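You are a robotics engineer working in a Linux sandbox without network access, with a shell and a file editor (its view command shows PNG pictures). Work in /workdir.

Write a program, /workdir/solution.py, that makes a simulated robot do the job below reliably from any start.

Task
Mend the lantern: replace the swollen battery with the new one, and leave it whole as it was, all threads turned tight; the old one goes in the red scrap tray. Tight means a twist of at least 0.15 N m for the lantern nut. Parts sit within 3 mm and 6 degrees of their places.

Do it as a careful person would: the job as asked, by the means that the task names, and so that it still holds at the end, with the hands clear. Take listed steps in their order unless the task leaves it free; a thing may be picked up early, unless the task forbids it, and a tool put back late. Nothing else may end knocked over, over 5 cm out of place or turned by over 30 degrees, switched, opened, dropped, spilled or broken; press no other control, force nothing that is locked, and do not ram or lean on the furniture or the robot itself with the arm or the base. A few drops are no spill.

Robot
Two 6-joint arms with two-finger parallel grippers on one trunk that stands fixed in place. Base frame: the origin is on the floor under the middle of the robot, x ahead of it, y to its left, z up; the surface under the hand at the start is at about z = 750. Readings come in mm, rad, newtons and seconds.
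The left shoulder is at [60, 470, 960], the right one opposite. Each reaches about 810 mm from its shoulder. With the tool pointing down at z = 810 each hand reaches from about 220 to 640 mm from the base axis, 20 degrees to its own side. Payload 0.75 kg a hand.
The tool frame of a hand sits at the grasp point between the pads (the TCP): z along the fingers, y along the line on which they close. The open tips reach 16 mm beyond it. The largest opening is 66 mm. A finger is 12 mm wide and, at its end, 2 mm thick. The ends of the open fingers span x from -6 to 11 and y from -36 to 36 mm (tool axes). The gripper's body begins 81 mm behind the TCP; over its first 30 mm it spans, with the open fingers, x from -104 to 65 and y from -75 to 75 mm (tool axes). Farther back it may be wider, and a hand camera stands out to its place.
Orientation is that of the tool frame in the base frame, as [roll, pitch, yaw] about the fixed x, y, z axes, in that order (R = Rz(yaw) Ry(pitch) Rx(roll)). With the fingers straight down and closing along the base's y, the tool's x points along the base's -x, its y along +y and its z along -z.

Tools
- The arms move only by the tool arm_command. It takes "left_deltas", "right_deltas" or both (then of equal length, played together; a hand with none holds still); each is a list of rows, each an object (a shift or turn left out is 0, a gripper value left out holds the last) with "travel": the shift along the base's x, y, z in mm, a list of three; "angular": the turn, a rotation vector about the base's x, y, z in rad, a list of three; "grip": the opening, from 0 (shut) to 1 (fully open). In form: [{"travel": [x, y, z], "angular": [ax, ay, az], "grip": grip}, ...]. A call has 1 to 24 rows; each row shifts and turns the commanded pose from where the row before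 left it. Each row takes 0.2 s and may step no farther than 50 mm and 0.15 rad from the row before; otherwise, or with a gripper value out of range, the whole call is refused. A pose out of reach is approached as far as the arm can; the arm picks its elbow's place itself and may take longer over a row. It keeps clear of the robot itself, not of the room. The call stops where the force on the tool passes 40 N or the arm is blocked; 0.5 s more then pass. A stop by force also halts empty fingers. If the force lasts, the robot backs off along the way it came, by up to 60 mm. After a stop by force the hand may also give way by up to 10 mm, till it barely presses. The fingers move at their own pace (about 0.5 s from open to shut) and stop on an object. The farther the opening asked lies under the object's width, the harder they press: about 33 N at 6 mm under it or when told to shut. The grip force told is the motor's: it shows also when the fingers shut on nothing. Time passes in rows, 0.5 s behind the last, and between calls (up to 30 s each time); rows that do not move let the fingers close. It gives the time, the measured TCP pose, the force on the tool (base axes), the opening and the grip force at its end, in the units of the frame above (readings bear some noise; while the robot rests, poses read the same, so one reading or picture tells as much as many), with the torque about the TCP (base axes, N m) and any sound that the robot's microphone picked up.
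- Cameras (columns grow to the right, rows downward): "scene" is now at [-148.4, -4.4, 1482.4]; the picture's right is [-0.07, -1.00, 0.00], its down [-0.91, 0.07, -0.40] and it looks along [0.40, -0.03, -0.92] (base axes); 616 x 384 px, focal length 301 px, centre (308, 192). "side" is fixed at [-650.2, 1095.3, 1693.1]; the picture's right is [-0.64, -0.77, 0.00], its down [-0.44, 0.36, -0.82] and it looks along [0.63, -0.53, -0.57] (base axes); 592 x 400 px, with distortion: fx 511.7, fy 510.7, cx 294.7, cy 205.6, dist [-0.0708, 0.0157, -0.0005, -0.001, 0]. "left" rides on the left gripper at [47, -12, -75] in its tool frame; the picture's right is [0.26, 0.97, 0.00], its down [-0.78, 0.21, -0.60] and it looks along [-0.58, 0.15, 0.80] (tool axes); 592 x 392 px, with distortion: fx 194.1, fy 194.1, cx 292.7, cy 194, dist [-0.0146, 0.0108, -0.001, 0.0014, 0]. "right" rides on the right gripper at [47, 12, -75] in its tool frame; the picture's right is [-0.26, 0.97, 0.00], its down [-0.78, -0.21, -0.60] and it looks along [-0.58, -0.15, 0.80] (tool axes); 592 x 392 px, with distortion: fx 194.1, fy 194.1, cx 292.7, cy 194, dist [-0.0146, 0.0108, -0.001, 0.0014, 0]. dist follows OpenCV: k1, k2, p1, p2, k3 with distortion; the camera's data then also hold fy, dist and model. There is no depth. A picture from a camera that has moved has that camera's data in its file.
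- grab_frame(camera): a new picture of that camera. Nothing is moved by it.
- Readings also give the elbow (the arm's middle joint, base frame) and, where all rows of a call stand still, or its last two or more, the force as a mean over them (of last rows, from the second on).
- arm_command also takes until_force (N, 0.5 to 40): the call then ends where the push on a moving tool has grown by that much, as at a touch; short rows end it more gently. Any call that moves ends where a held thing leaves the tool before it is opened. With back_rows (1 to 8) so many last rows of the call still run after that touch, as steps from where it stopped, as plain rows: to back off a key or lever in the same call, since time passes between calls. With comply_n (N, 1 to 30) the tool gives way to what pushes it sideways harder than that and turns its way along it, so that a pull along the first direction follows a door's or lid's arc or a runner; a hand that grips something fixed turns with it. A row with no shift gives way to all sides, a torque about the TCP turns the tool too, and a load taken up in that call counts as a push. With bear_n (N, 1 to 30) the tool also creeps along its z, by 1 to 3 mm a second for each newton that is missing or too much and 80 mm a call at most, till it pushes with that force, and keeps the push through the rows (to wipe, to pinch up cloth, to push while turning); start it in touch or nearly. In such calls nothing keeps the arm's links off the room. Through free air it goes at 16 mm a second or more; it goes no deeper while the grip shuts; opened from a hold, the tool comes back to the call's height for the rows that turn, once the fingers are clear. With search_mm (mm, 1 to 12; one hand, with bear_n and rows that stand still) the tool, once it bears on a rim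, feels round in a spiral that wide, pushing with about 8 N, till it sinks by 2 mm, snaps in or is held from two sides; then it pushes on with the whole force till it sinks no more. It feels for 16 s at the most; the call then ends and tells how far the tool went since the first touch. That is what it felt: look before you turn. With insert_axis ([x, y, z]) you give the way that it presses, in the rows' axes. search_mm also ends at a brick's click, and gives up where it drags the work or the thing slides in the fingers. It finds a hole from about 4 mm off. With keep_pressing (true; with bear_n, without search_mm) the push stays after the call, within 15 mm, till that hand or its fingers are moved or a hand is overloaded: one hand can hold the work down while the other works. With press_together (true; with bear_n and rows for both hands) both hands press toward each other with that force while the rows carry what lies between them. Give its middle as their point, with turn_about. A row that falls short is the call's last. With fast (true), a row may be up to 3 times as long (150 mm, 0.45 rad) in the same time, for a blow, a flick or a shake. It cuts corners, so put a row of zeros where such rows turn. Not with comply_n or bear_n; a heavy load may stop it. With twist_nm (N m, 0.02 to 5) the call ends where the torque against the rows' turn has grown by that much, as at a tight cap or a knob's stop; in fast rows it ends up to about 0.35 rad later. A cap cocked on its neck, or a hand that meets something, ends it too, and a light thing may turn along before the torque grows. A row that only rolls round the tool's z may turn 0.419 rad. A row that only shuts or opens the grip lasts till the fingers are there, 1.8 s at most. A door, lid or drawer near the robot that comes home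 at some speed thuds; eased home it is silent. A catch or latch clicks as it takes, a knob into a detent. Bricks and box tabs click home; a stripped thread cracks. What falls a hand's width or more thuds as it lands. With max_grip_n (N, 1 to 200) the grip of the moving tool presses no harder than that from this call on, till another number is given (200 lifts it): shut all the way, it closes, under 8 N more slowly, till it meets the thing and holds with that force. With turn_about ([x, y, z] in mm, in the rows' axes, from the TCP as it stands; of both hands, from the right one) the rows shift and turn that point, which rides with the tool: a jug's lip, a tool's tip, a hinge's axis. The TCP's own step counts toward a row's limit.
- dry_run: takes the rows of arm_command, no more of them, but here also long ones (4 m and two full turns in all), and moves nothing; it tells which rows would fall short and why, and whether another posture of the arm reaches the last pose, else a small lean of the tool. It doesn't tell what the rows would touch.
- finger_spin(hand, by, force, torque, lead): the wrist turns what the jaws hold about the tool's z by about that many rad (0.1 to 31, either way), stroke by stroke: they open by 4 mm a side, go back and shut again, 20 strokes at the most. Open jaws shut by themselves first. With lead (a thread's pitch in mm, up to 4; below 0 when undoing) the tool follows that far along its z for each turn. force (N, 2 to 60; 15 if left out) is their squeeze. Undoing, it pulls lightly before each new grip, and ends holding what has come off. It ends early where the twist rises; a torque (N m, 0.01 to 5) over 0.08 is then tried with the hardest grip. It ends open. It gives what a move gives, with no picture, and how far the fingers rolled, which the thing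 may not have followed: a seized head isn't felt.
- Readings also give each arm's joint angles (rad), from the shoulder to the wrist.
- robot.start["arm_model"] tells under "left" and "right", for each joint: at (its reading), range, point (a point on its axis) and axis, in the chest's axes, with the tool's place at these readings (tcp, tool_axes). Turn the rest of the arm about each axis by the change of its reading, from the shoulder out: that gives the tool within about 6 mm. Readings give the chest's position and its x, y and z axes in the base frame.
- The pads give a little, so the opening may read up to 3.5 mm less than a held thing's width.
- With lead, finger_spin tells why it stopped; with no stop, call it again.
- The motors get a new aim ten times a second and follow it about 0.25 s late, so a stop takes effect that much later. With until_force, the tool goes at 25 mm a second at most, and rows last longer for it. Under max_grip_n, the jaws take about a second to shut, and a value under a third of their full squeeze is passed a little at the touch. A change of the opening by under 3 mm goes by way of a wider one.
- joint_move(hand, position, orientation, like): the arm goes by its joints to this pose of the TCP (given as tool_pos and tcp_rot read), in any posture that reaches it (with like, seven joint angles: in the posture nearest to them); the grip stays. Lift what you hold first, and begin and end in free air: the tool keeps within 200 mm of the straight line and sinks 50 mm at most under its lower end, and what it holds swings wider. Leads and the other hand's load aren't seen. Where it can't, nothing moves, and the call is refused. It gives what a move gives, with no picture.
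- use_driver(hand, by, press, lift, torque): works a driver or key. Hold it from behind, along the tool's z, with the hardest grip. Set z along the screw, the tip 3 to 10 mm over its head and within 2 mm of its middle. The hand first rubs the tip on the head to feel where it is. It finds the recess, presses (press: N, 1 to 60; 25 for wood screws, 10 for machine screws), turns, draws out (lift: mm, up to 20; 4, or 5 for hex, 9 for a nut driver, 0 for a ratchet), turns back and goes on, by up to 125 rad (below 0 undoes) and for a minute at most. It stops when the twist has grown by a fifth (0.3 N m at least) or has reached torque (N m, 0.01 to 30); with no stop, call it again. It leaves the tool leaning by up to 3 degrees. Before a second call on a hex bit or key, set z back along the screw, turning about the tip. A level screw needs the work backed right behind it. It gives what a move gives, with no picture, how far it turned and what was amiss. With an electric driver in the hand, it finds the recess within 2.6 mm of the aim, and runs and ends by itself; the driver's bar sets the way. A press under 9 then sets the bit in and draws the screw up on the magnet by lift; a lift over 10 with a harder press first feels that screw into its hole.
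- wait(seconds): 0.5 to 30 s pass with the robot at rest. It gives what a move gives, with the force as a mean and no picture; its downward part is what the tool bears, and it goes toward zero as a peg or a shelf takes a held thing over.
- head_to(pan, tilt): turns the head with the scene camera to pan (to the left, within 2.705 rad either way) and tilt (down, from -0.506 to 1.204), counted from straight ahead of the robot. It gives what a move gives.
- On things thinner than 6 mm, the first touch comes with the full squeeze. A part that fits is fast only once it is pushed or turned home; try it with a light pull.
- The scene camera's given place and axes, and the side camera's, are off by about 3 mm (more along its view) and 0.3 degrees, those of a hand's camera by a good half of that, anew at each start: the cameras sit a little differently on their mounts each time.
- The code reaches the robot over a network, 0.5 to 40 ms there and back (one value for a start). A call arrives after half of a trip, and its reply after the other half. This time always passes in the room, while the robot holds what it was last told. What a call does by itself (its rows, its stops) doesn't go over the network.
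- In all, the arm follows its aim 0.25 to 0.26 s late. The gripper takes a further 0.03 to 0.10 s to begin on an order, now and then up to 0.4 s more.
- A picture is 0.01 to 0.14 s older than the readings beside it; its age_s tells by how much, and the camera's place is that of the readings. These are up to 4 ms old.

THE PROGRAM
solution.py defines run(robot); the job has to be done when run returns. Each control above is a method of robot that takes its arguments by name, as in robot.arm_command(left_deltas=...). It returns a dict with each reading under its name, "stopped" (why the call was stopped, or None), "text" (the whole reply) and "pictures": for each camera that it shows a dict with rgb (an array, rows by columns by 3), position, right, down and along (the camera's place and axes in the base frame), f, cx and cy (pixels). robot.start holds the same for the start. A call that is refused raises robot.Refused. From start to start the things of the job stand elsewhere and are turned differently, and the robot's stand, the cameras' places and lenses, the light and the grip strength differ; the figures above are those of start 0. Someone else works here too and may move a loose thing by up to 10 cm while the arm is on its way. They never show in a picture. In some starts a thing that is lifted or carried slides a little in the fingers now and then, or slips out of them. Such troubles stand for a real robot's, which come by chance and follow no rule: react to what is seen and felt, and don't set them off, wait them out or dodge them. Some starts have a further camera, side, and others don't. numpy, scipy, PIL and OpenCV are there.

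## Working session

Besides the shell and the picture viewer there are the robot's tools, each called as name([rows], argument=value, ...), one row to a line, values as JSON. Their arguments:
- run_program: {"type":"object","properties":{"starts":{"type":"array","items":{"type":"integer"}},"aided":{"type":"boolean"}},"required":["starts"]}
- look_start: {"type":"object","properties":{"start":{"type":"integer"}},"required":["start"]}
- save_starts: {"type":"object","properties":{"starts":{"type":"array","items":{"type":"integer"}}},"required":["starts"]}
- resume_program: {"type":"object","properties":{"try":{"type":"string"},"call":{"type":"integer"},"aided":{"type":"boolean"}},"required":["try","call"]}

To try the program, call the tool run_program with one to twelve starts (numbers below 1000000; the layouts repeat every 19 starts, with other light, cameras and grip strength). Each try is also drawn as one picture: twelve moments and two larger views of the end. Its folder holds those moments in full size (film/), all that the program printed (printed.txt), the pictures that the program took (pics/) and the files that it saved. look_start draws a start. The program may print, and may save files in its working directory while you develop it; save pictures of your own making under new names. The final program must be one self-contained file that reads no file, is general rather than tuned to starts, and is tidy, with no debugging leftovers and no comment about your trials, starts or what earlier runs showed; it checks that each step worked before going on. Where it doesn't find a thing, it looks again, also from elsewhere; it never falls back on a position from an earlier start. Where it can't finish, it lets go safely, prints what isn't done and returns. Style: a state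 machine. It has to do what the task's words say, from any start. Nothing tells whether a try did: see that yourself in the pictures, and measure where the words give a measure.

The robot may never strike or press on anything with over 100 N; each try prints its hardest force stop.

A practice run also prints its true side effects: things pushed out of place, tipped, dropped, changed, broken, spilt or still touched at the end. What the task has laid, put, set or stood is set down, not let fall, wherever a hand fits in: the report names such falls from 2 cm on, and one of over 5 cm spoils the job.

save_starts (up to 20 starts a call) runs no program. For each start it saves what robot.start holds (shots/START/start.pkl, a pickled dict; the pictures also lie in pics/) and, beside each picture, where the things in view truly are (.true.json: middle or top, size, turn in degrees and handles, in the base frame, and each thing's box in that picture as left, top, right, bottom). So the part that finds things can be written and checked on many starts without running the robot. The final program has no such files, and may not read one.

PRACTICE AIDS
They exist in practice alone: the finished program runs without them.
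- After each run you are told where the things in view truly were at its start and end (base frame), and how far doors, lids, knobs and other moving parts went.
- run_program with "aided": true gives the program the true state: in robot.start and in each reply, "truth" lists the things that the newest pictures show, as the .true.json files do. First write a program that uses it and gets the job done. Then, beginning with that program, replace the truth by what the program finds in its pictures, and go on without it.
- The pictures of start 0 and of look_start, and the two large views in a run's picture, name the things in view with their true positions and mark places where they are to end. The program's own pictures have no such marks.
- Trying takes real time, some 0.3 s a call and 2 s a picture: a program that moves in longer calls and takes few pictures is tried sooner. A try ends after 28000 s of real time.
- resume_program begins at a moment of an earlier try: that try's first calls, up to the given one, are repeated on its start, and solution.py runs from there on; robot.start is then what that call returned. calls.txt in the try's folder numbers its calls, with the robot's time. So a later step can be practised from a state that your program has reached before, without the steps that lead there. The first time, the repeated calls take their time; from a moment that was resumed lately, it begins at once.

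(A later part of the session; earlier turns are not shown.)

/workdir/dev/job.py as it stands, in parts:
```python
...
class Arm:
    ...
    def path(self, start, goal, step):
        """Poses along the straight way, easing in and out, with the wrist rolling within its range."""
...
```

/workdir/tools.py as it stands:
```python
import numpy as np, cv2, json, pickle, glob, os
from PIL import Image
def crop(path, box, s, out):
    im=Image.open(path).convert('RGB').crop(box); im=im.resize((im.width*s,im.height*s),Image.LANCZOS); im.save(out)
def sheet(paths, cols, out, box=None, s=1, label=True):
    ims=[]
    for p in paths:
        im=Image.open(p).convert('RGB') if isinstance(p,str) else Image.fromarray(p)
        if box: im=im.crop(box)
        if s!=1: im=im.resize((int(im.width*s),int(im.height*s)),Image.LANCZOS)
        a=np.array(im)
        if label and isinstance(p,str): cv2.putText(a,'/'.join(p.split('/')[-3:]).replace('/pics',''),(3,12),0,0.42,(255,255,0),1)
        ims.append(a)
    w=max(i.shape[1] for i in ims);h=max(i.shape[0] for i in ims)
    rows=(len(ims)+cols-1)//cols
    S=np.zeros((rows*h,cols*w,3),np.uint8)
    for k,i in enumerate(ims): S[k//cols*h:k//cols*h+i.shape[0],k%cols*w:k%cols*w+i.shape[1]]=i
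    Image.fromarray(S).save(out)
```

```bash
cd /workdir/runs/008_start0; head -c 9000 log.txt | cut -c1-230
```

```text
#0 t0 STATE survey
#1 t1     line r [ 290.2    3.6 1100. ] err [-17.4 -34.8  12.4] [ 19. -10.   2.] F [-0.1, 2.2, -5.7]
#2 t4     line r [ 300. -430. 1100.] err [-4.2 -2.  17.6] [ 27. -35.  -1.] F [7.1, 2.1, 3.5]
#4 t6     line l [ 369.2  464.  1101.8] err [0.5 0.3 1.2] [-0. -4. -0.] F [-1.4, -0.5, -5.4]
#5 t7     line l [ 300.  430. 1100.] err [-2.3  0.1  5.6] [ -2. -23.   0.] F [8.7, -0.6, 3.6]
#8 t9   look head 1.4s | board[ 3.  -4.2  0.5]0 tray? base[ 3.5 -3.   0.5]0 deck[ 2.5 -3.  -0. ]0 globe[ 2.5 -3.  -0. ]0 nut[ 2.5 -3.   0. ]0
#9 t13     line l [ 272.   249.8 1101. ] err [ 2.3 -1.9  0.6] [-6. -3.  0.] F [-4.9, 6.3, -5.7]
#10 t14     line l [ 272.   249.8 1026. ] err [ 0.9  0.4 -1. ] [ 4. -2.  0.] F [1.7, 0.5, 4.8]
#11 t14   look l [ 278.3  248.4 1024.9] y-1.7 t1.8 g66.0 1.0s | board[ 2.7 -3.5  0.5]0 tray? base[ 3.3 -2.5  0.5]0 deck[ 2.4 -2.5 -0. ]0 globe[ 2.3 -2.4 -0. ]0 nut[ 2.3 -2.4 -0. ]0 new[ 2.6 -3.8  0. ]-0
#11 t14 STATE unscrew_nut
#13 t23     line l [ 277.3  179.6 1024.9] err [1.4 1.  0.7] [ 2.  0. -2.] F [-5.0, 7.4, -3.2]
#14 t23   look l [ 277.3  181.6 1026. ] y154.9 t0.6 g38.0 0.1s | board[ 2.6 -2.7  0.5]0 tray? base[ 3.4 -2.1  0.5]0 deck[ 2.5 -2.1 -0. ]0 globe[ 2.3 -2.   0. ]0 nut[ 2.3 -2.1  0. ]0 new[ 2.2 -2.9  0. ]-0
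#15 t24     line l [277.3 179.9 956.5] err [ 0.1  1.6 -0.1] [-0. -4. -2.] F [0.6, -0.4, 5.3]
#16 t24   look l [275.6 182.2 956.4] y154.7 t0.5 g38.0 0.1s | board[ 2.5 -2.5  0.5]0 tray? base[ 3.3 -1.9  0.5]0 deck[ 2.4 -1.9 -0.1]0 globe[ 2.3 -1.9 -0. ]0 nut[ 2.3 -1.9  0. ]0 new[ 2.1 -2.7  0. ]-1
#17 t25     line l [277.3 180.1 956.5] err [0.1 0.9 0.3] [-1. -2. -1.] F [-5.5, 7.2, -1.7]
#18 t27     line l [277.3 180.1 938.5] err [-0.9  0.4 -1.3] [ 1. -1.  4.] F [0.1, -0.1, 4.5]
#19 t28     line l [277.3 180.1 933. ] err [-0.1 -0.1 -1.1] [ 1. -1.  3.] F [0.7, -0.5, 5.0]
#20 t29     line l [277.3 180.1 927.5] err [ 0.1 -0.1 -0.6] [ 1. -1.  3.] F [0.7, -0.8, 5.0]
#21 t31     line l [277.3 180.1 922. ] err [-0.1 -0.6 -1.5] [2. 1. 2.] F [0.0, -1.2, 3.6]
#22 t32     line l [277.3 180.1 916.5] err [-0.2  0.  -1.4] [ 1. -0. -0.] F [0.6, -1.0, 4.4]
#22 t32   lower 22.0..0.0 -> -1.4
#23 t32   look l [275.4 180.8 915.3] y154.8 t0.3 g38.0 0.1s | board[ 2.4 -2.3  0.5]0 base[ 3.2 -1.8  0.5]0 deck[ 2.3 -1.8 -0.1]0 globe[ 2.2 -1.8 -0. ]0 nut[ 2.3 -1.8 -0. ]0 new[ 2.  -2.7  0. ]-1
#24 t33     line l [277.3 180.2 916.5] err [ 1.2  0.9 -1.2] [ 2.  2. -0.] F [-4.4, 5.6, -1.6]
#25 t34     line l [277.3 180.2 916.5] err [1.1 0.7 0. ] [ 1. -1. -0.] F [5.3, -5.8, -2.3]
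#26 t35     line l [277.3 180.2 916.5] err [ 0.5 -0.2  0.2] [-3.  1.  2.] F [1.8, -2.4, 0.5]
#27 t36     grip 0 -> 26.4
#29 t40   stroke [5.3, 10.0] {} turns 0.84 nutz 142.8 yaw 86.3 None
#30 t41     grip 38 -> 38.4
#32 t44   look l [277.6 181.5 917.2] y155.6 t0.7 g38.4 0.2s | board[ 2.4 -2.3  0.5]0 tray[ 2.9 -4.3  0. ]0 base[ 3.3 -1.7  0.5]-1 deck[ 2.4 -1.8 -0. ]-1 globe[ 2.3 -1.8 -0. ]0 nut[ 2.4 -1.7 -0.2]0 new[ 1. -3.  0.]-1
#33 t45     line l [277.4 180.3 917.3] err [ 1.  -0.2  0.1] [-3. -4. -2.] F [-3.7, 5.2, -0.1]
#34 t46     line l [277.4 180.3 917.3] err [-1.5  1.   0.2] [ 6.  4. -1.] F [-1.3, 2.4, -3.0]
#35 t47     line l [277.4 180.3 917.3] err [ 1.2 -0.2 -0. ] [-3. -4. -2.] F [-1.1, 0.1, 3.2]
#36 t48     line l [277.4 180.3 917.3] err [-0.6  0.8  0.2] [ 3.  3. -1.] F [-2.0, 4.4, -3.0]
#37 t49     line l [277.4 180.3 917.3] err [0.1 0.1 0.3] [ 1.  1. -1.] F [-1.9, 1.7, -0.7]
#38 t50     grip 0 -> 26.6
#40 t54   stroke [5.3, 10.0] {} turns 1.68 nutz 143.6 yaw 86.1 None
#41 t55     grip 38 -> 37.6
#43 t58   look l [277.9 180.9 918.5] y155.8 t0.7 g37.6 0.2s | board[ 2.5 -2.3  0.5]0 tray[ 3.  -4.3  0. ]0 base[ 3.5 -1.7  0.5]-1 deck[ 2.6 -1.7 -0. ]-1 globe[ 2.4 -1.8 -0. ]0 nut[ 2.5 -1.6 -0.3]0 new[ 1. -3.  0.]-1
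#44 t60     line l [277.5 180.4 918.2] err [ 2.1 -0.5 -0.8] [-4. -1.  4.] F [-5.8, 8.0, -1.6]
#45 t60     line l [277.5 180.4 918.2] err [-0.4  0.4 -1.7] [ 4. -1.  4.] F [7.2, -7.8, -2.8]
#46 t61     grip 0 -> 26.8
#48 t66   stroke [5.3, 10.0] {} turns 2.52 nutz 144.5 yaw 86.0 None
#49 t66     grip 38 -> 37.6
#51 t70   look l [276.4 182.6 917.3] y155.6 t0.5 g37.6 0.2s | board[ 2.6 -2.3  0.5]0 tray[ 3.1 -4.3  0. ]0 base[ 3.9 -2.2  0.5]-1 deck[ 3.  -2.2 -0. ]-1 globe[ 1.9 -2.3 -0. ]0 nut[ 3.  -2.2  0.5]0 new[ 1.3 -3.   0. ]-1
#52 t71     line l [277.  180.8 919. ] err [ 0.9  0.2 -0.4] [1. 2. 5.] F [-5.9, 7.0, -1.9]
#53 t72     grip 0 -> 26.8
#55 t76   stroke [5.3, 10.0] {} turns 3.36 nutz 145.3 yaw 86.5 None
#56 t77     grip 38 -> 37.8
#58 t80   look l [276.7 181.3 919.7] y155.6 t0.2 g37.8 0.2s | board[ 2.6 -2.3  0.5]0 tray[ 3.1 -4.3  0. ]0 base[ 3.7 -2.3  0.5]-0 deck[ 2.8 -2.3 -0. ]-0 globe[ 1.7 -2.3 -0. ]0 nut[ 2.7 -2.2  0.4]0 new[ 1.3 -3.   0. ]-1
#59 t81     grip 0 -> 26.8
#61 t85   stroke [5.3, 10.0] {} turns 4.21 nutz 146.2 yaw 86.6 None
#62 t86     grip 38 -> 37.8
#64 t89   look l [276.8 180.4 920.3] y155.5 t0.2 g37.8 0.2s | board[ 2.7 -2.3  0.5]0 tray[ 3.1 -4.3  0. ]0 base[ 4.4 -2.4  0.5]-1 deck[ 3.5 -1.5 -0. ]-1 globe[ 2.4 -1.5 -0. ]0 nut[ 3.5 -2.3  0.2]0 new[ 1.3 -2.9  0. ]-1
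#65 t90     grip 0 -> 26.8
#67 t95   stroke [5.3, 10.0] {} turns 5.05 nutz 147.1 yaw 86.3 None
#68 t96     line l [279.2 180.4 930. ] err [-0.9  0.7 -4.9] [11. 11. -0.] F [-0.1, -1.3, -11.1]
#69 t96   look l [277.7 181.4 924.6] y98.0 t0.8 g26.8 0.1s | board[ 3.8 -3.3  0.5]0 base[ 5.2 -2.6  0.9]-0 tilt1/1 deck[ 4.4 -2.6  0.4]-0 tilt1/1 globe[ 4.5 -2.6  0.4]0 tilt1/1 nut[ 4.5 -1.7 -0.5]0 tilt1/1
#70 t98     line l [279.2 180.4 919. ] err [0.2 1.2 1.6] [ 8.  5. -5.] F [-0.1, 2.3, 17.6]
#70 t98   lower 4.1..-2.0 -> -0.4
#71 t98   nut_holds True
#72 t99     grip 38 -> 37.8
#74 t102   look l [276.6 181.2 921.1] y155.7 t0.4 g37.8 0.2s | board[ 3.7 -3.9  0.5]0 tray[ 4.3 -5.9  0. ]0 base[ 4.4 -4.1  0.5]-0 deck[ 3.5 -3.1 -0. ]-0 globe[ 3.4 -3.2 -0. ]0 nut[ 3.5 -3.8  0.1]0 new[ 2.4 -3.5  0. ]-1
#75 t104     line l [277.5 182.2 921.6] err [ 0.1 -0.3 -1.5] [-1.  0. -2.] F [6.3, -8.8, -0.8]
#76 t105     grip 0 -> 26.6
#78 t109   stroke [5.3, 10.0] {} turns 5.89 nutz 147.9 yaw 84.9 None
#79 t110     line l [278.8 182.9 929.7] err [-0.8  0.7 -4.7] [11. 10. -1.] F [-0.8, -1.5, -11.5]
#80 t110   look l [276.9 184.2 924.7] y97.6 t0.3 g26.4 0.1s | board[ 4.1 -4.3  0.5]0 base[ 6.  -4.2  0.3]-0 tilt1/1 deck[ 4.1 -4.3  0.8]-0 tilt1/1 globe[ 4.3 -3.4  0.8]0 tilt1/1 nut[ 3.9 -3.1 -0.4]0 tilt1/1
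#81 t112     line l [278.8 182.9 918.7] err [-0.3  1.1  2. ] [ 8.  5. -2.] F [-0.6, 2.9, 14.6]
#81 t112   lower 4.3..-2.0 -> -0.0
#82 t112   nut_holds True
#83 t113     grip 38 -> 38.4
#85 t116   look l [276.7 184.4 920.9] y156.0 t0.4 g38.4 0.2s | board[ 4.2 -4.6  0.5]0 tray[ 5.5 -6.5  0. ]0 base[ 5.7 -4.7  0.5]-0 deck[ 3.8 -3.7 -0. ]-0 globe[ 3.7 -3.7 -0. ]0 nut[ 4.8 -4.4 -0. ]0 new[ 3.3 -4.3  0. ]-1
#86 t118     line l [276.8 183.6 922.5] err [ 1.3 -0.3 -1.3] [4. 1. 2.] F [0.8, 0.4, -3.4]
#87 t119     line l [276.8 183.6 922.5] err [ 0.6 -0.8 -1.4] [2. 2. 1.] F [6.7, -8.9, -0.1]
#88 t120     grip 0 -> 26.4
#90 t124   stroke [5.3, 10.0] {} turns 6.73 nutz 148.8 yaw 82.8 None
#91 t125     line l [277.7 184.1 929.8] err [-0.2 -0.  -1.3] [3. 5. 1.] F [0.7, -0.6, -7.1]
#92 t125   look l [275.5 185.3 928.2] y98.4 t0.2 g26.4 0.1s | board[ 3.9 -4.6  0.5]0 base[ 6.3 -4.9  1.3]-0 deck[ 4.2 -3.9  0.7]-0 globe[ 4.2 -4.   0.7]0 nut[ 3.6 -3.9 -0.9]0
#92 t125   nut_holds False
#92 t125   plan lantern nut ('left', 'lean -0.02', '[393.3  79.6 756. ] y-44.8 t0.0') 0.0s
#93 t127     line l [275.5 185.3 940.2] err [ 0.3  0.4 -0.2] [ 3.  2. -2.] F [0.7, -1.4, -6.4]
#94 t131     line l [394.6  78.9 940.2] err [-0.9  0.3 -4.2] [7. 6. 0.] F [-10.8, 10.3, -3.3]
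#95 t131   look l [392.6  76.7 937.4] y-29.1 t1.8 g26.4 0.1s | board[ 3.7 -4.5  0.5]0 tray[ 3.6 -6.   0. ]0 nut[ 4.2 -4.5 -0.7]0 tilt2/1 new[ 3.3 -4.2  0. ]-1
#96 t133     line l [394.7  78.9 793.2] err [-1.2 -0.5 -3. ] [ 5.  5. -7.] F [2.1, -1.1, 3.7]
#97 t133   look l [393.   77.9 789.9] y-29.7 t1.7 g26.4 0.1s | board[ 3.7 -4.5  0.5]0 nut[ 4.7 -5.2 -0.4]0 tilt2/1
#98 t134     line l [394.5  78.9 793.3] err [-1.2 -0.6 -3.3] [ 0. -0. -1.] F [10.3, -11.4, -5.0]
#99 t135     line l [394.5  78.9 793.3] err [-0.8 -0.6 -0.9] [ 3. -0. -1.] F [0.5, -1.6, -5.7]
#100 t137     line l [394.5  78.9 787.3] err [-1.3 -0.6 -1.1] [ 1.  5. -2.] F [-0.4, 0.1, 2.9]
#101 t138     line l [394.5  78.9 781.3] err [-0.3  0.1 -1. ] [-2.  0. -2.] F [1.0, -1.2, 4.4]
#102 t139     line l [394.5  78.9 775.3] err [ 0.4 -0.2 -2.2] [-1. -1.  3.] F [-6.3, 8.3, 3.2]
#103 t140     line l [394.5  78.9 769.3] err [ 0.6 -0.4  3.6] [-2. -3.  0.] F [-7.0, 8.7, 11.4]
#103 t140   lower 20.0..-4.0 -> -0.4
#104 t140   look l [394.4  78.2 772.9] y-29.2 t1.1 g26.4 0.1s | board[ 3.7 -4.5  0.5]0 nut[ 4.3 -5.1 -0.5]0 tilt1/0
#106 t142     grip 38 -> 38.2
#107 t144     line l [395.1  78.1 813.4] err [-0.5  0.1 -0.5] [ 1.  3. -2.] F [0.7, -0.1, -6.5]
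#108 t144   look l [394.   77.9 812.7] y-29.3 t1.2 g38.2 0.1s | board[ 3.8 -4.5  0.5]0 tray[ 3.8 -6.6  0. ]0 nut[ 3.8 -4.9  0. ]0
#108 t144 STATE remove_globe
#108 t14
```

View /workdir/runs/008_start0/film.png

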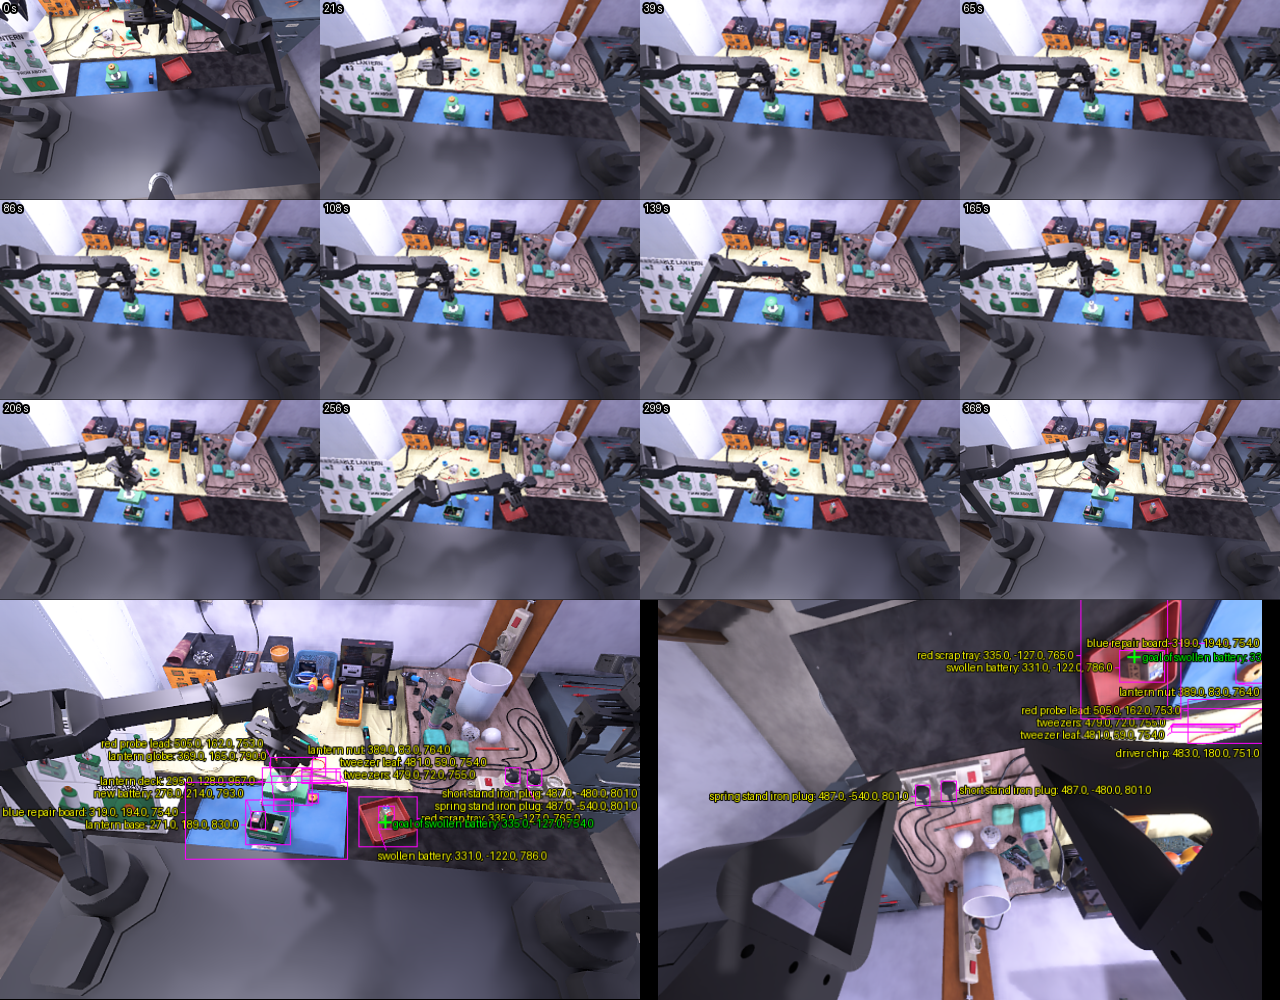

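```bash
cd /workdir/runs/008_start0; awk -F'[# ]' '$2>=108' log.txt | grep -v '  line' | sed -E 's/board\[[^]]*\]-?[0-9]+ //; s/tray(\[[^]]*\]-?[0-9]+|\?) //; s/  +/ /g' | cut -c1-200 | head -90
```

```text
#108 t144 look l [394. 77.9 812.7] y-29.3 t1.2 g38.2 0.1s | nut[ 3.8 -4.9 0. ]0
#108 t144 STATE remove_globe
#108 t144 plan lantern globe ('left', 'lean -0.00', '[373. 159.8 756. ] y135.3 t0.0') 0.2s
#111 t149 look l [275.1 179.9 950.3] y-74.4 t0.9 g66.0 0.2s | base[ 5.4 -5. 0.5]-0 deck[ 3.3 -4. -0. ]-0 globe[ 3.4 -4. -0. ]0 nut[ 3.8 -4.9 0. ]0 new[ 3.4 -4.2 0. ]-1
#113 t150 look l [272.8 181.8 936.1] y-74.9 t0.0 g66.0 0.1s | base[ 5.4 -5. 0.5]-0 deck[ 3.3 -3.9 -0. ]-0 globe[ 3.4 -4. -0. ]0 nut[ 3.8 -4.9 0. ]0 new[ 3.4 -4.2 0. ]-1
#120 t159 lower 22.0..0.0 -> -0.1
#121 t159 look l [275.3 182. 895.3] y-74.8 t0.3 g66.0 0.2s | base[ 5.4 -4.9 0.5]-0 deck[ 3.2 -3.9 -0.1]-0 globe[ 3.3 -4. -0. ]0 nut[ 3.8 -4.8 0. ]0 new[ 3.4 -4.2 0. ]-1
#124 t162 grip 0 -> 54.8
#126 t165 look l [276.2 182.8 975.4] y-74.4 t0.7 g54.8 0.1s | base[ 5.4 -5. 0.5]-0 deck[ 4.2 -4. -0.1]-0 globe[ 3.3 -5. -1. ]0 new[ 3.4 -4.2 0. ]-1
#126 t165 plan lantern globe ('left', 'lean -0.02', '[373. 159.8 756. ] y135.3 t0.0') 0.0s
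#129 t169 look l [372.2 160.3 986.7] y-22.3 t1.6 g54.8 0.2s | base[ 5.2 -4.8 0.5]-0 deck[ 4.1 -3.8 -0. ]-0 globe[ 4.6 -4.6 -0.8]0 tilt1/1 nut[ 3.8 -4.9 0. ]0 new[ 3.5 -4.2 0. ]-1
#131 t171 look l [373.4 158.9 841.1] y-21.9 t0.9 g54.8 0.1s | globe[ 4.3 -4.2 -0.6]0 tilt1/0
#135 t177 lower 20.0..-4.0 -> -0.2
#136 t177 look l [372.8 159.2 821.2] y-21.9 t1.1 g54.6 0.1s | base[ 5.1 -4.8 0.5]-0 deck[ 4. -3.8 -0. ]-0 globe[ 4.6 -4.8 -0.5]0 tilt1/0
#138 t178 grip 66 -> 66.0
#140 t180 look l [372.8 159.2 860.6] y-21.7 t1.5 g66.0 0.1s | base[ 5. -4.9 0.5]-0 deck[ 4. -3.9 -0. ]-0 globe[ 4.1 -4.9 0. ]0 new[ 3.5 -4.3 0. ]-1
#140 t180 STATE remove_deck
#140 t180 plan lantern deck ('left', 'lean -0.00', '[372.5 289.7 756. ] y90.3 t0.0') 0.1s
#143 t184 look l [275.3 183.3 947.3] y-30.2 t0.1 g38.0 2.1s | base[ 5.1 -5. 0.5]-0 deck[ 4.2 -4. 0. ]-0 globe[ 4.1 -4.7 0. ]0 nut[ 3.9 -5.2 0. ]0
#145 t188 look l [274.8 183.4 919.2] y-30.0 t0.2 g38.0 1.9s | base[ 5.2 -4.9 0.5]-0 deck[ 4.3 -4. 0. ]-0 globe[ 4.1 -4.7 0. ]0 nut[ 3.9 -5.2 0. ]0
#151 t197 lower 22.0..0.0 -> 1.0
#152 t197 look l [275.8 182.7 879.3] y-30.2 t0.3 g38.0 1.9s | base[ 5.8 -4.9 0.5]0 deck[ 4.9 -3.9 0. ]0 globe[ 4.1 -4.8 0. ]0 nut[ 3.9 -5.1 0. ]0
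#154 t201 grip 0 -> 19.6
#156 t204 look l [275. 182.6 983.2] y-29.4 t0.4 g19.6 0.2s | base[ 8.3 -5.1 0.5]-0 deck[ 4.7 -4.5 -0.3]0 new[ 3.5 -4.3 0. ]-1
#156 t204 plan lantern deck ('left', 'lean -0.01', '[372.5 289.6 756. ] y90.3 t0.0') 0.2s
#159 t208 look l [372.2 289.4 994.9] y-22.6 t1.0 g19.6 0.2s | base[ 5.1 -5.4 0.5]0 deck[ 4.5 -4.6 -0.7]-0 tilt1/1 globe[ 4. -4.7 0. ]0 nut[ 3.9 -5.1 0. ]0 new[ 3.5 -4.3 0. ]-1
#161 t210 look l [373.3 289.4 849.3] y-22.3 t0.6 g19.6 0.1s | base[ 5.1 -5.4 0.5]0 deck[ 4.9 -4.7 -0.4]0
#165 t215 lower 20.0..-4.0 -> -0.5
#166 t215 look l [372.4 288.6 828.4] y-22.3 t0.4 g19.6 0.1s | base[ 5. -5.4 0.5]0 deck[ 5.1 -4.5 -0.3]0
#168 t217 grip 38 -> 37.6
#170 t219 look l [371.5 287.4 867.1] y-22.0 t0.8 g37.6 0.1s | base[ 5. -5.5 0.5]0 deck[ 4.7 -4.5 -0. ]-1
#170 t219 STATE find_old_battery
#173 t223 look l [249.3 181.7 947.4] y0.1 t0.2 g65.6 0.2s | base[ 5.2 -5.2 0.5]0 deck[ 4.8 -4.4 -0. ]-1 globe[ 4. -4.8 0. ]0 new[ 3.5 -4.3 0. ]-1
#173 t223 STATE scrap_old_battery
#173 t223 plan swollen battery ('left', 'lean 0.40', '[ 333.6 -116.9 754. ] y-67.5 t0.0') 0.0s
#175 t227 look l [277.4 209.2 949.1] y-96.8 t22.5 g42.6 0.2s | base[ 5.1 -5.2 0.5]0 swo[ 4.3 -4. 0. ]-0 deck[ 4.8 -4.5 -0. ]-1 globe[ 4. -4.7 0. ]0 nut[ 3.9 -4. 0. ]0 new[ 3.8 -4.6 0. ]0
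#177 t229 look l [277.5 207.5 868.4] y-97.2 t22.5 g42.6 0.2s | base[ 5.1 -5.2 0.5]0 swo[ 4.3 -4. 0.1]-0 deck[ 4.9 -4.4 -0. ]-0 globe[ 3.9 -4.7 0. ]0 new[ 4. -4.5 0. ]1
#183 t237 lower 22.0..0.0 -> 0.7
#184 t237 look l [278.9 207.6 829.2] y-97.3 t22.7 g42.6 0.7s | base[ 5.1 -5.3 0.5]0 swo[ 4.3 -4.1 -0. ]-0 deck[ 4.9 -4.4 -0. ]-0 new[ 4.7 -5.2 0. ]1
#186 t240 grip 0 -> 33.2
#188 t242 look l [278.8 208.6 882.9] y-97.5 t22.5 g33.2 0.2s | base[ 5.1 -5.2 0.5]0 deck[ 4.9 -4.4 -0. ]-0 globe[ 3.9 -4.7 0. ]0 new[ 4.5 -5.2 0. ]2 swo[ 3. -8.3 -5.2]0 tilt0/3
#188 t242 plan swollen battery ('left', 'lean 0.44', '[ 340. -134.4 754. ] y-68.3 t0.0') 0.0s
#191 t248 look l [ 329. -114.3 985.4] y-69.2 t24.3 g33.2 0.1s | swo[ 5. -8.7 -4.8]0 tilt2/0
#193 t250 look l [ 334.4 -126.2 858.7] y-68.2 t23.3 g33.2 0.1s | swo[ 5.2 -8.3 -3.8]0 tilt1/2
#204 t262 lower 40.0..-4.0 -> -4.1
#205 t262 look l [ 336.1 -129.7 821.1] y-68.0 t20.7 g33.2 0.1s | swo[ 5.2 -8.4 -3.7]-1 tilt2/0
#207 t264 grip 43 -> 43.2
#209 t266 look l [ 335.1 -129.5 859.9] y-68.0 t20.4 g43.2 0.3s | swo[ 7.2 -9.1 -0. ]-1
#209 t266 STATE fit_new_battery
#209 t266 plan new battery ('left', 'lean -0.00', '[279.3 209.6 761. ] y-96.7 t0.0') 0.0s
#212 t270 look l [280.4 3.8 950.4] y-95.0 t0.3 g43.2 0.6s | swo[ 7.1 -10.2 -0. ]-1 nut[ 3.8 -3.9 0. ]0 new[ 4.1 -4. 0. ]0
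#214 t272 look l [279.4 6.6 865.6] y-96.8 t0.2 g43.2 0.6s | swo[ 7.2 -10.6 -0. ]-1 nut[ 3.8 -3.8 0. ]0 new[ 4.1 -4. 0. ]-0
#222 t282 lower 22.0..0.0 -> -0.3
#223 t282 look l [278.3 7.6 823.1] y-97.1 t0.2 g43.2 0.2s | swo[ 7.3 -10.9 -0. ]-1 nut[ 3.8 -3.8 0. ]0 new[ 4.1 -4.1 0. ]-0
#229 t288 grip 0 -> 33.2
#231 t290 look l [279.8 7.3 841.4] y-97.5 t0.3 g33.2 0.2s | swo[ 7.3 -11.2 -0. ]-1 nut[ 3.8 -3.8 0. ]0 new[ 4.1 -4.7 -0.8]-1 tilt1/0
#231 t290 plan new battery ('left', 'lean 0.00', '[279.3 209.6 761. ] y-96.7 t0.0') 0.0s
#234 t295 look l [277.4 209. 998.7] y-96.2 t0.8 g33.2 0.3s | swo[ 7.3 -11. -0. ]-1 base[ 5.1 -5.1 0.5]0 deck[ 5. -4.5 -0. ]-0 globe[ 3.9 -4.7 0. ]0 new[ 4.2 -5.4 -2. ]-1 tilt2/1
#236 t297 look l [277.3 207.2 887.6] y-96.3 t0.1 g33.2 0.3s | swo[ 7.2 -11. -0. ]-1 base[ 5.1 -4.9 0.5]0 deck[ 5. -4.5 -0. ]-0 globe[ 3.9 -4.7 0. ]0 new[ 3.7 -4.9 -0.9]-0 tilt1/0
#239 t299 look l [277.4 209.1 885.8] y-96.9 t0.2 g33.2 0.3s | swo[ 7.2 -10.8 -0. ]-1 base[ 5.1 -4.8 0.5]0 deck[ 5. -4.5 -0. ]-1 new[ 3.9 -5. -0.5]0 tilt1/0
#251 t314 lower 57.0..-4.0 -> -0.8
#252 t314 look l [278. 209.6 828.4] y-96.8 t0.5 g33.2 0.2s | swo[ 7.3 -13.7 -0. ]-2 base[ 5.2 -5.2 0.5]0 deck[ 5. -4.5 -0. ]-1 new[ 3.7 -4.7 -0.6]-0 tilt1/1
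#254 t316 grip 43 -> 43.2
#256 t318 look l [277.2 208.5 869.4] y-96.9 t0.7 g43.2 0.2s | swo[ 7.8 -13.5 -0. ]-2 base[ 5.2 -5.2 0.5]0 new[ 3.8 -4.4 -0. ]-0 deck[ 5. -4.5 -0. ]-1
#256 t318 STATE fit_deck
#256 t318 plan lantern deck ('left', 'lean -0.00', '[276.2 183.8 806. ] y83.2 t0.0') 0.0s
#259 t323 look l [373.2 289.2 947.1] y-22.1 t0.3 g38.2 0.2s | base[ 5.1 -5.2 0.5]0 new[ 3.7 -4.4 0.1]0 deck[ 5. -4.5 -0. ]-1 globe[ 3.9 -4.7 0. ]0
#261 t325 look l [374.2 288.6 869. ] y-22.3 t0.2 g38.2 0.1s | deck[ 4.9 -4.5 -0. ]-0
#266 t332 lower 22.0..0.0 -> 0.5
#267 t332 look l [373.7 288. 828.6] y-22.5 t0.2 g38.2 0.1s | base[ 5.1 -5.2 0.5]0 new[ 3.7 -4.4 0.1]0 deck[ 4.9 -4.5 -0. ]-0
#268 t333 grip 0 -> 19.6
#270 t334 look l [373.7 287.7 846.8] y-22.5 t0.2 g19.6 0.1s | base[ 5.1 -5.2 0.5]0 new[ 3.7 -4.4 0.1]0 deck[ 5. -4.7 -0.1]1 globe[ 4.2 -4.9 0. ]0
#270 t334 plan lantern deck ('left', 'lean 0.01', '[276.1 183.8 806. ] y83.1 t0.0') 0.0s
#273 t339 look l [276.2 182.5 995.4] y-30.0 t0.1 g19.6 1.3s | base[ 36.8 -95.1 0.5]-89 new[ 6. -116.7 0.1]90 deck[ 4.6 -4.9 -0.3]-0
#273 t339 SETBACK fit_deck Setback('the goal has moved')
#274 t341 STATE fit_deck
#274 t341 plan lantern deck ('left', 'lean 0.00', '[307.8 93.9 806. ] y173.6 t0.0') 0.0s
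#276 t345 look l [307.9 95.3 995.5] y60.4 t0.2 g19.6 1.7s | base[-27.1 -42.1 0.5]0 new[-28.5 -41.3 0.1]-0 deck[ 4.4 -3.4 -1. ]0 nut[ 3.9 -3.9 0. ]0
#276 t345 SETBACK fit_deck Setback('the goal has moved')
#277 t347 STATE fit_deck
#277 t347 plan lantern deck ('left', 'lean 0.00', '[243.9 146.9 806. ] y83.1 t0.0') 0.0s
#279 t351 look l [243.6 145.5 996. ] y-30.2 t0.4 g19.6 0.1s | base[ -5.9 -44.7 0.5]0 new[ -7.3 -43.9 0.1]-0 deck[ 4. -4.1 -0.5]-0
#279 t351 SETBACK fit_deck Setback('the goal has moved')
#280 t352 STATE fit_deck
#280 t352 plan lantern deck ('left', 'lean 0.00', '[265.1 144.3 806. ] y83.1 t0.0') 0.0s
#282 t352 look l [264.1 144.6 994.7] y-30.2 t0.3 g19.6 1.4s | base[ 25.1 -134.1 0.5]-90 new[ -5.8 -155.5 0.1]90 deck[ 4.7 -4. -1. ]-0
#282 t352 SETBACK fit_deck Setback('the goal has moved')
#283 t355 STATE fit_deck
#283 t355 plan lantern deck ('left', 'lean 0.00', '[296.1 54.9 806. ] y173.2 t0.0') 0.0s
#285 t358 look l [296.9 56.5 992.5] y60.2 t0.1 g19.6 1.4s | base[ 91.8 -118.3 0.5]90 new[ 61. -139.6 0.1]90 deck[ 4.4 -3.9 -1. ]0
```

```bash
cd /workdir; cat > dev/ov.py <<'E'
import sys,glob; sys.path.insert(0,'/workdir')
from tools import sheet
from PIL import Image; import numpy as np
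a=sys.argv[1:]; ims=[]; run=None; cols=2; s=.62; box=None
for x in a:
    if '_' in x: run=glob.glob(f'/workdir/runs/{x}')[0]
    elif x[0]=='c': cols=int(x[1:])
    elif x[0]=='s': s=float(x[1:])
    elif x[0]=='b': box=tuple(map(int,x[1:].split(',')))
    else: ims.append(np.array(Image.open(f'{run}/ov/{int(x):04d}.jpg')))
sheet(ims,cols,'/workdir/v/a.png',s=s,box=box)
E
python dev/ov.py 008_start0 273 156 188 184 205 252
```

```text
(no output)
```

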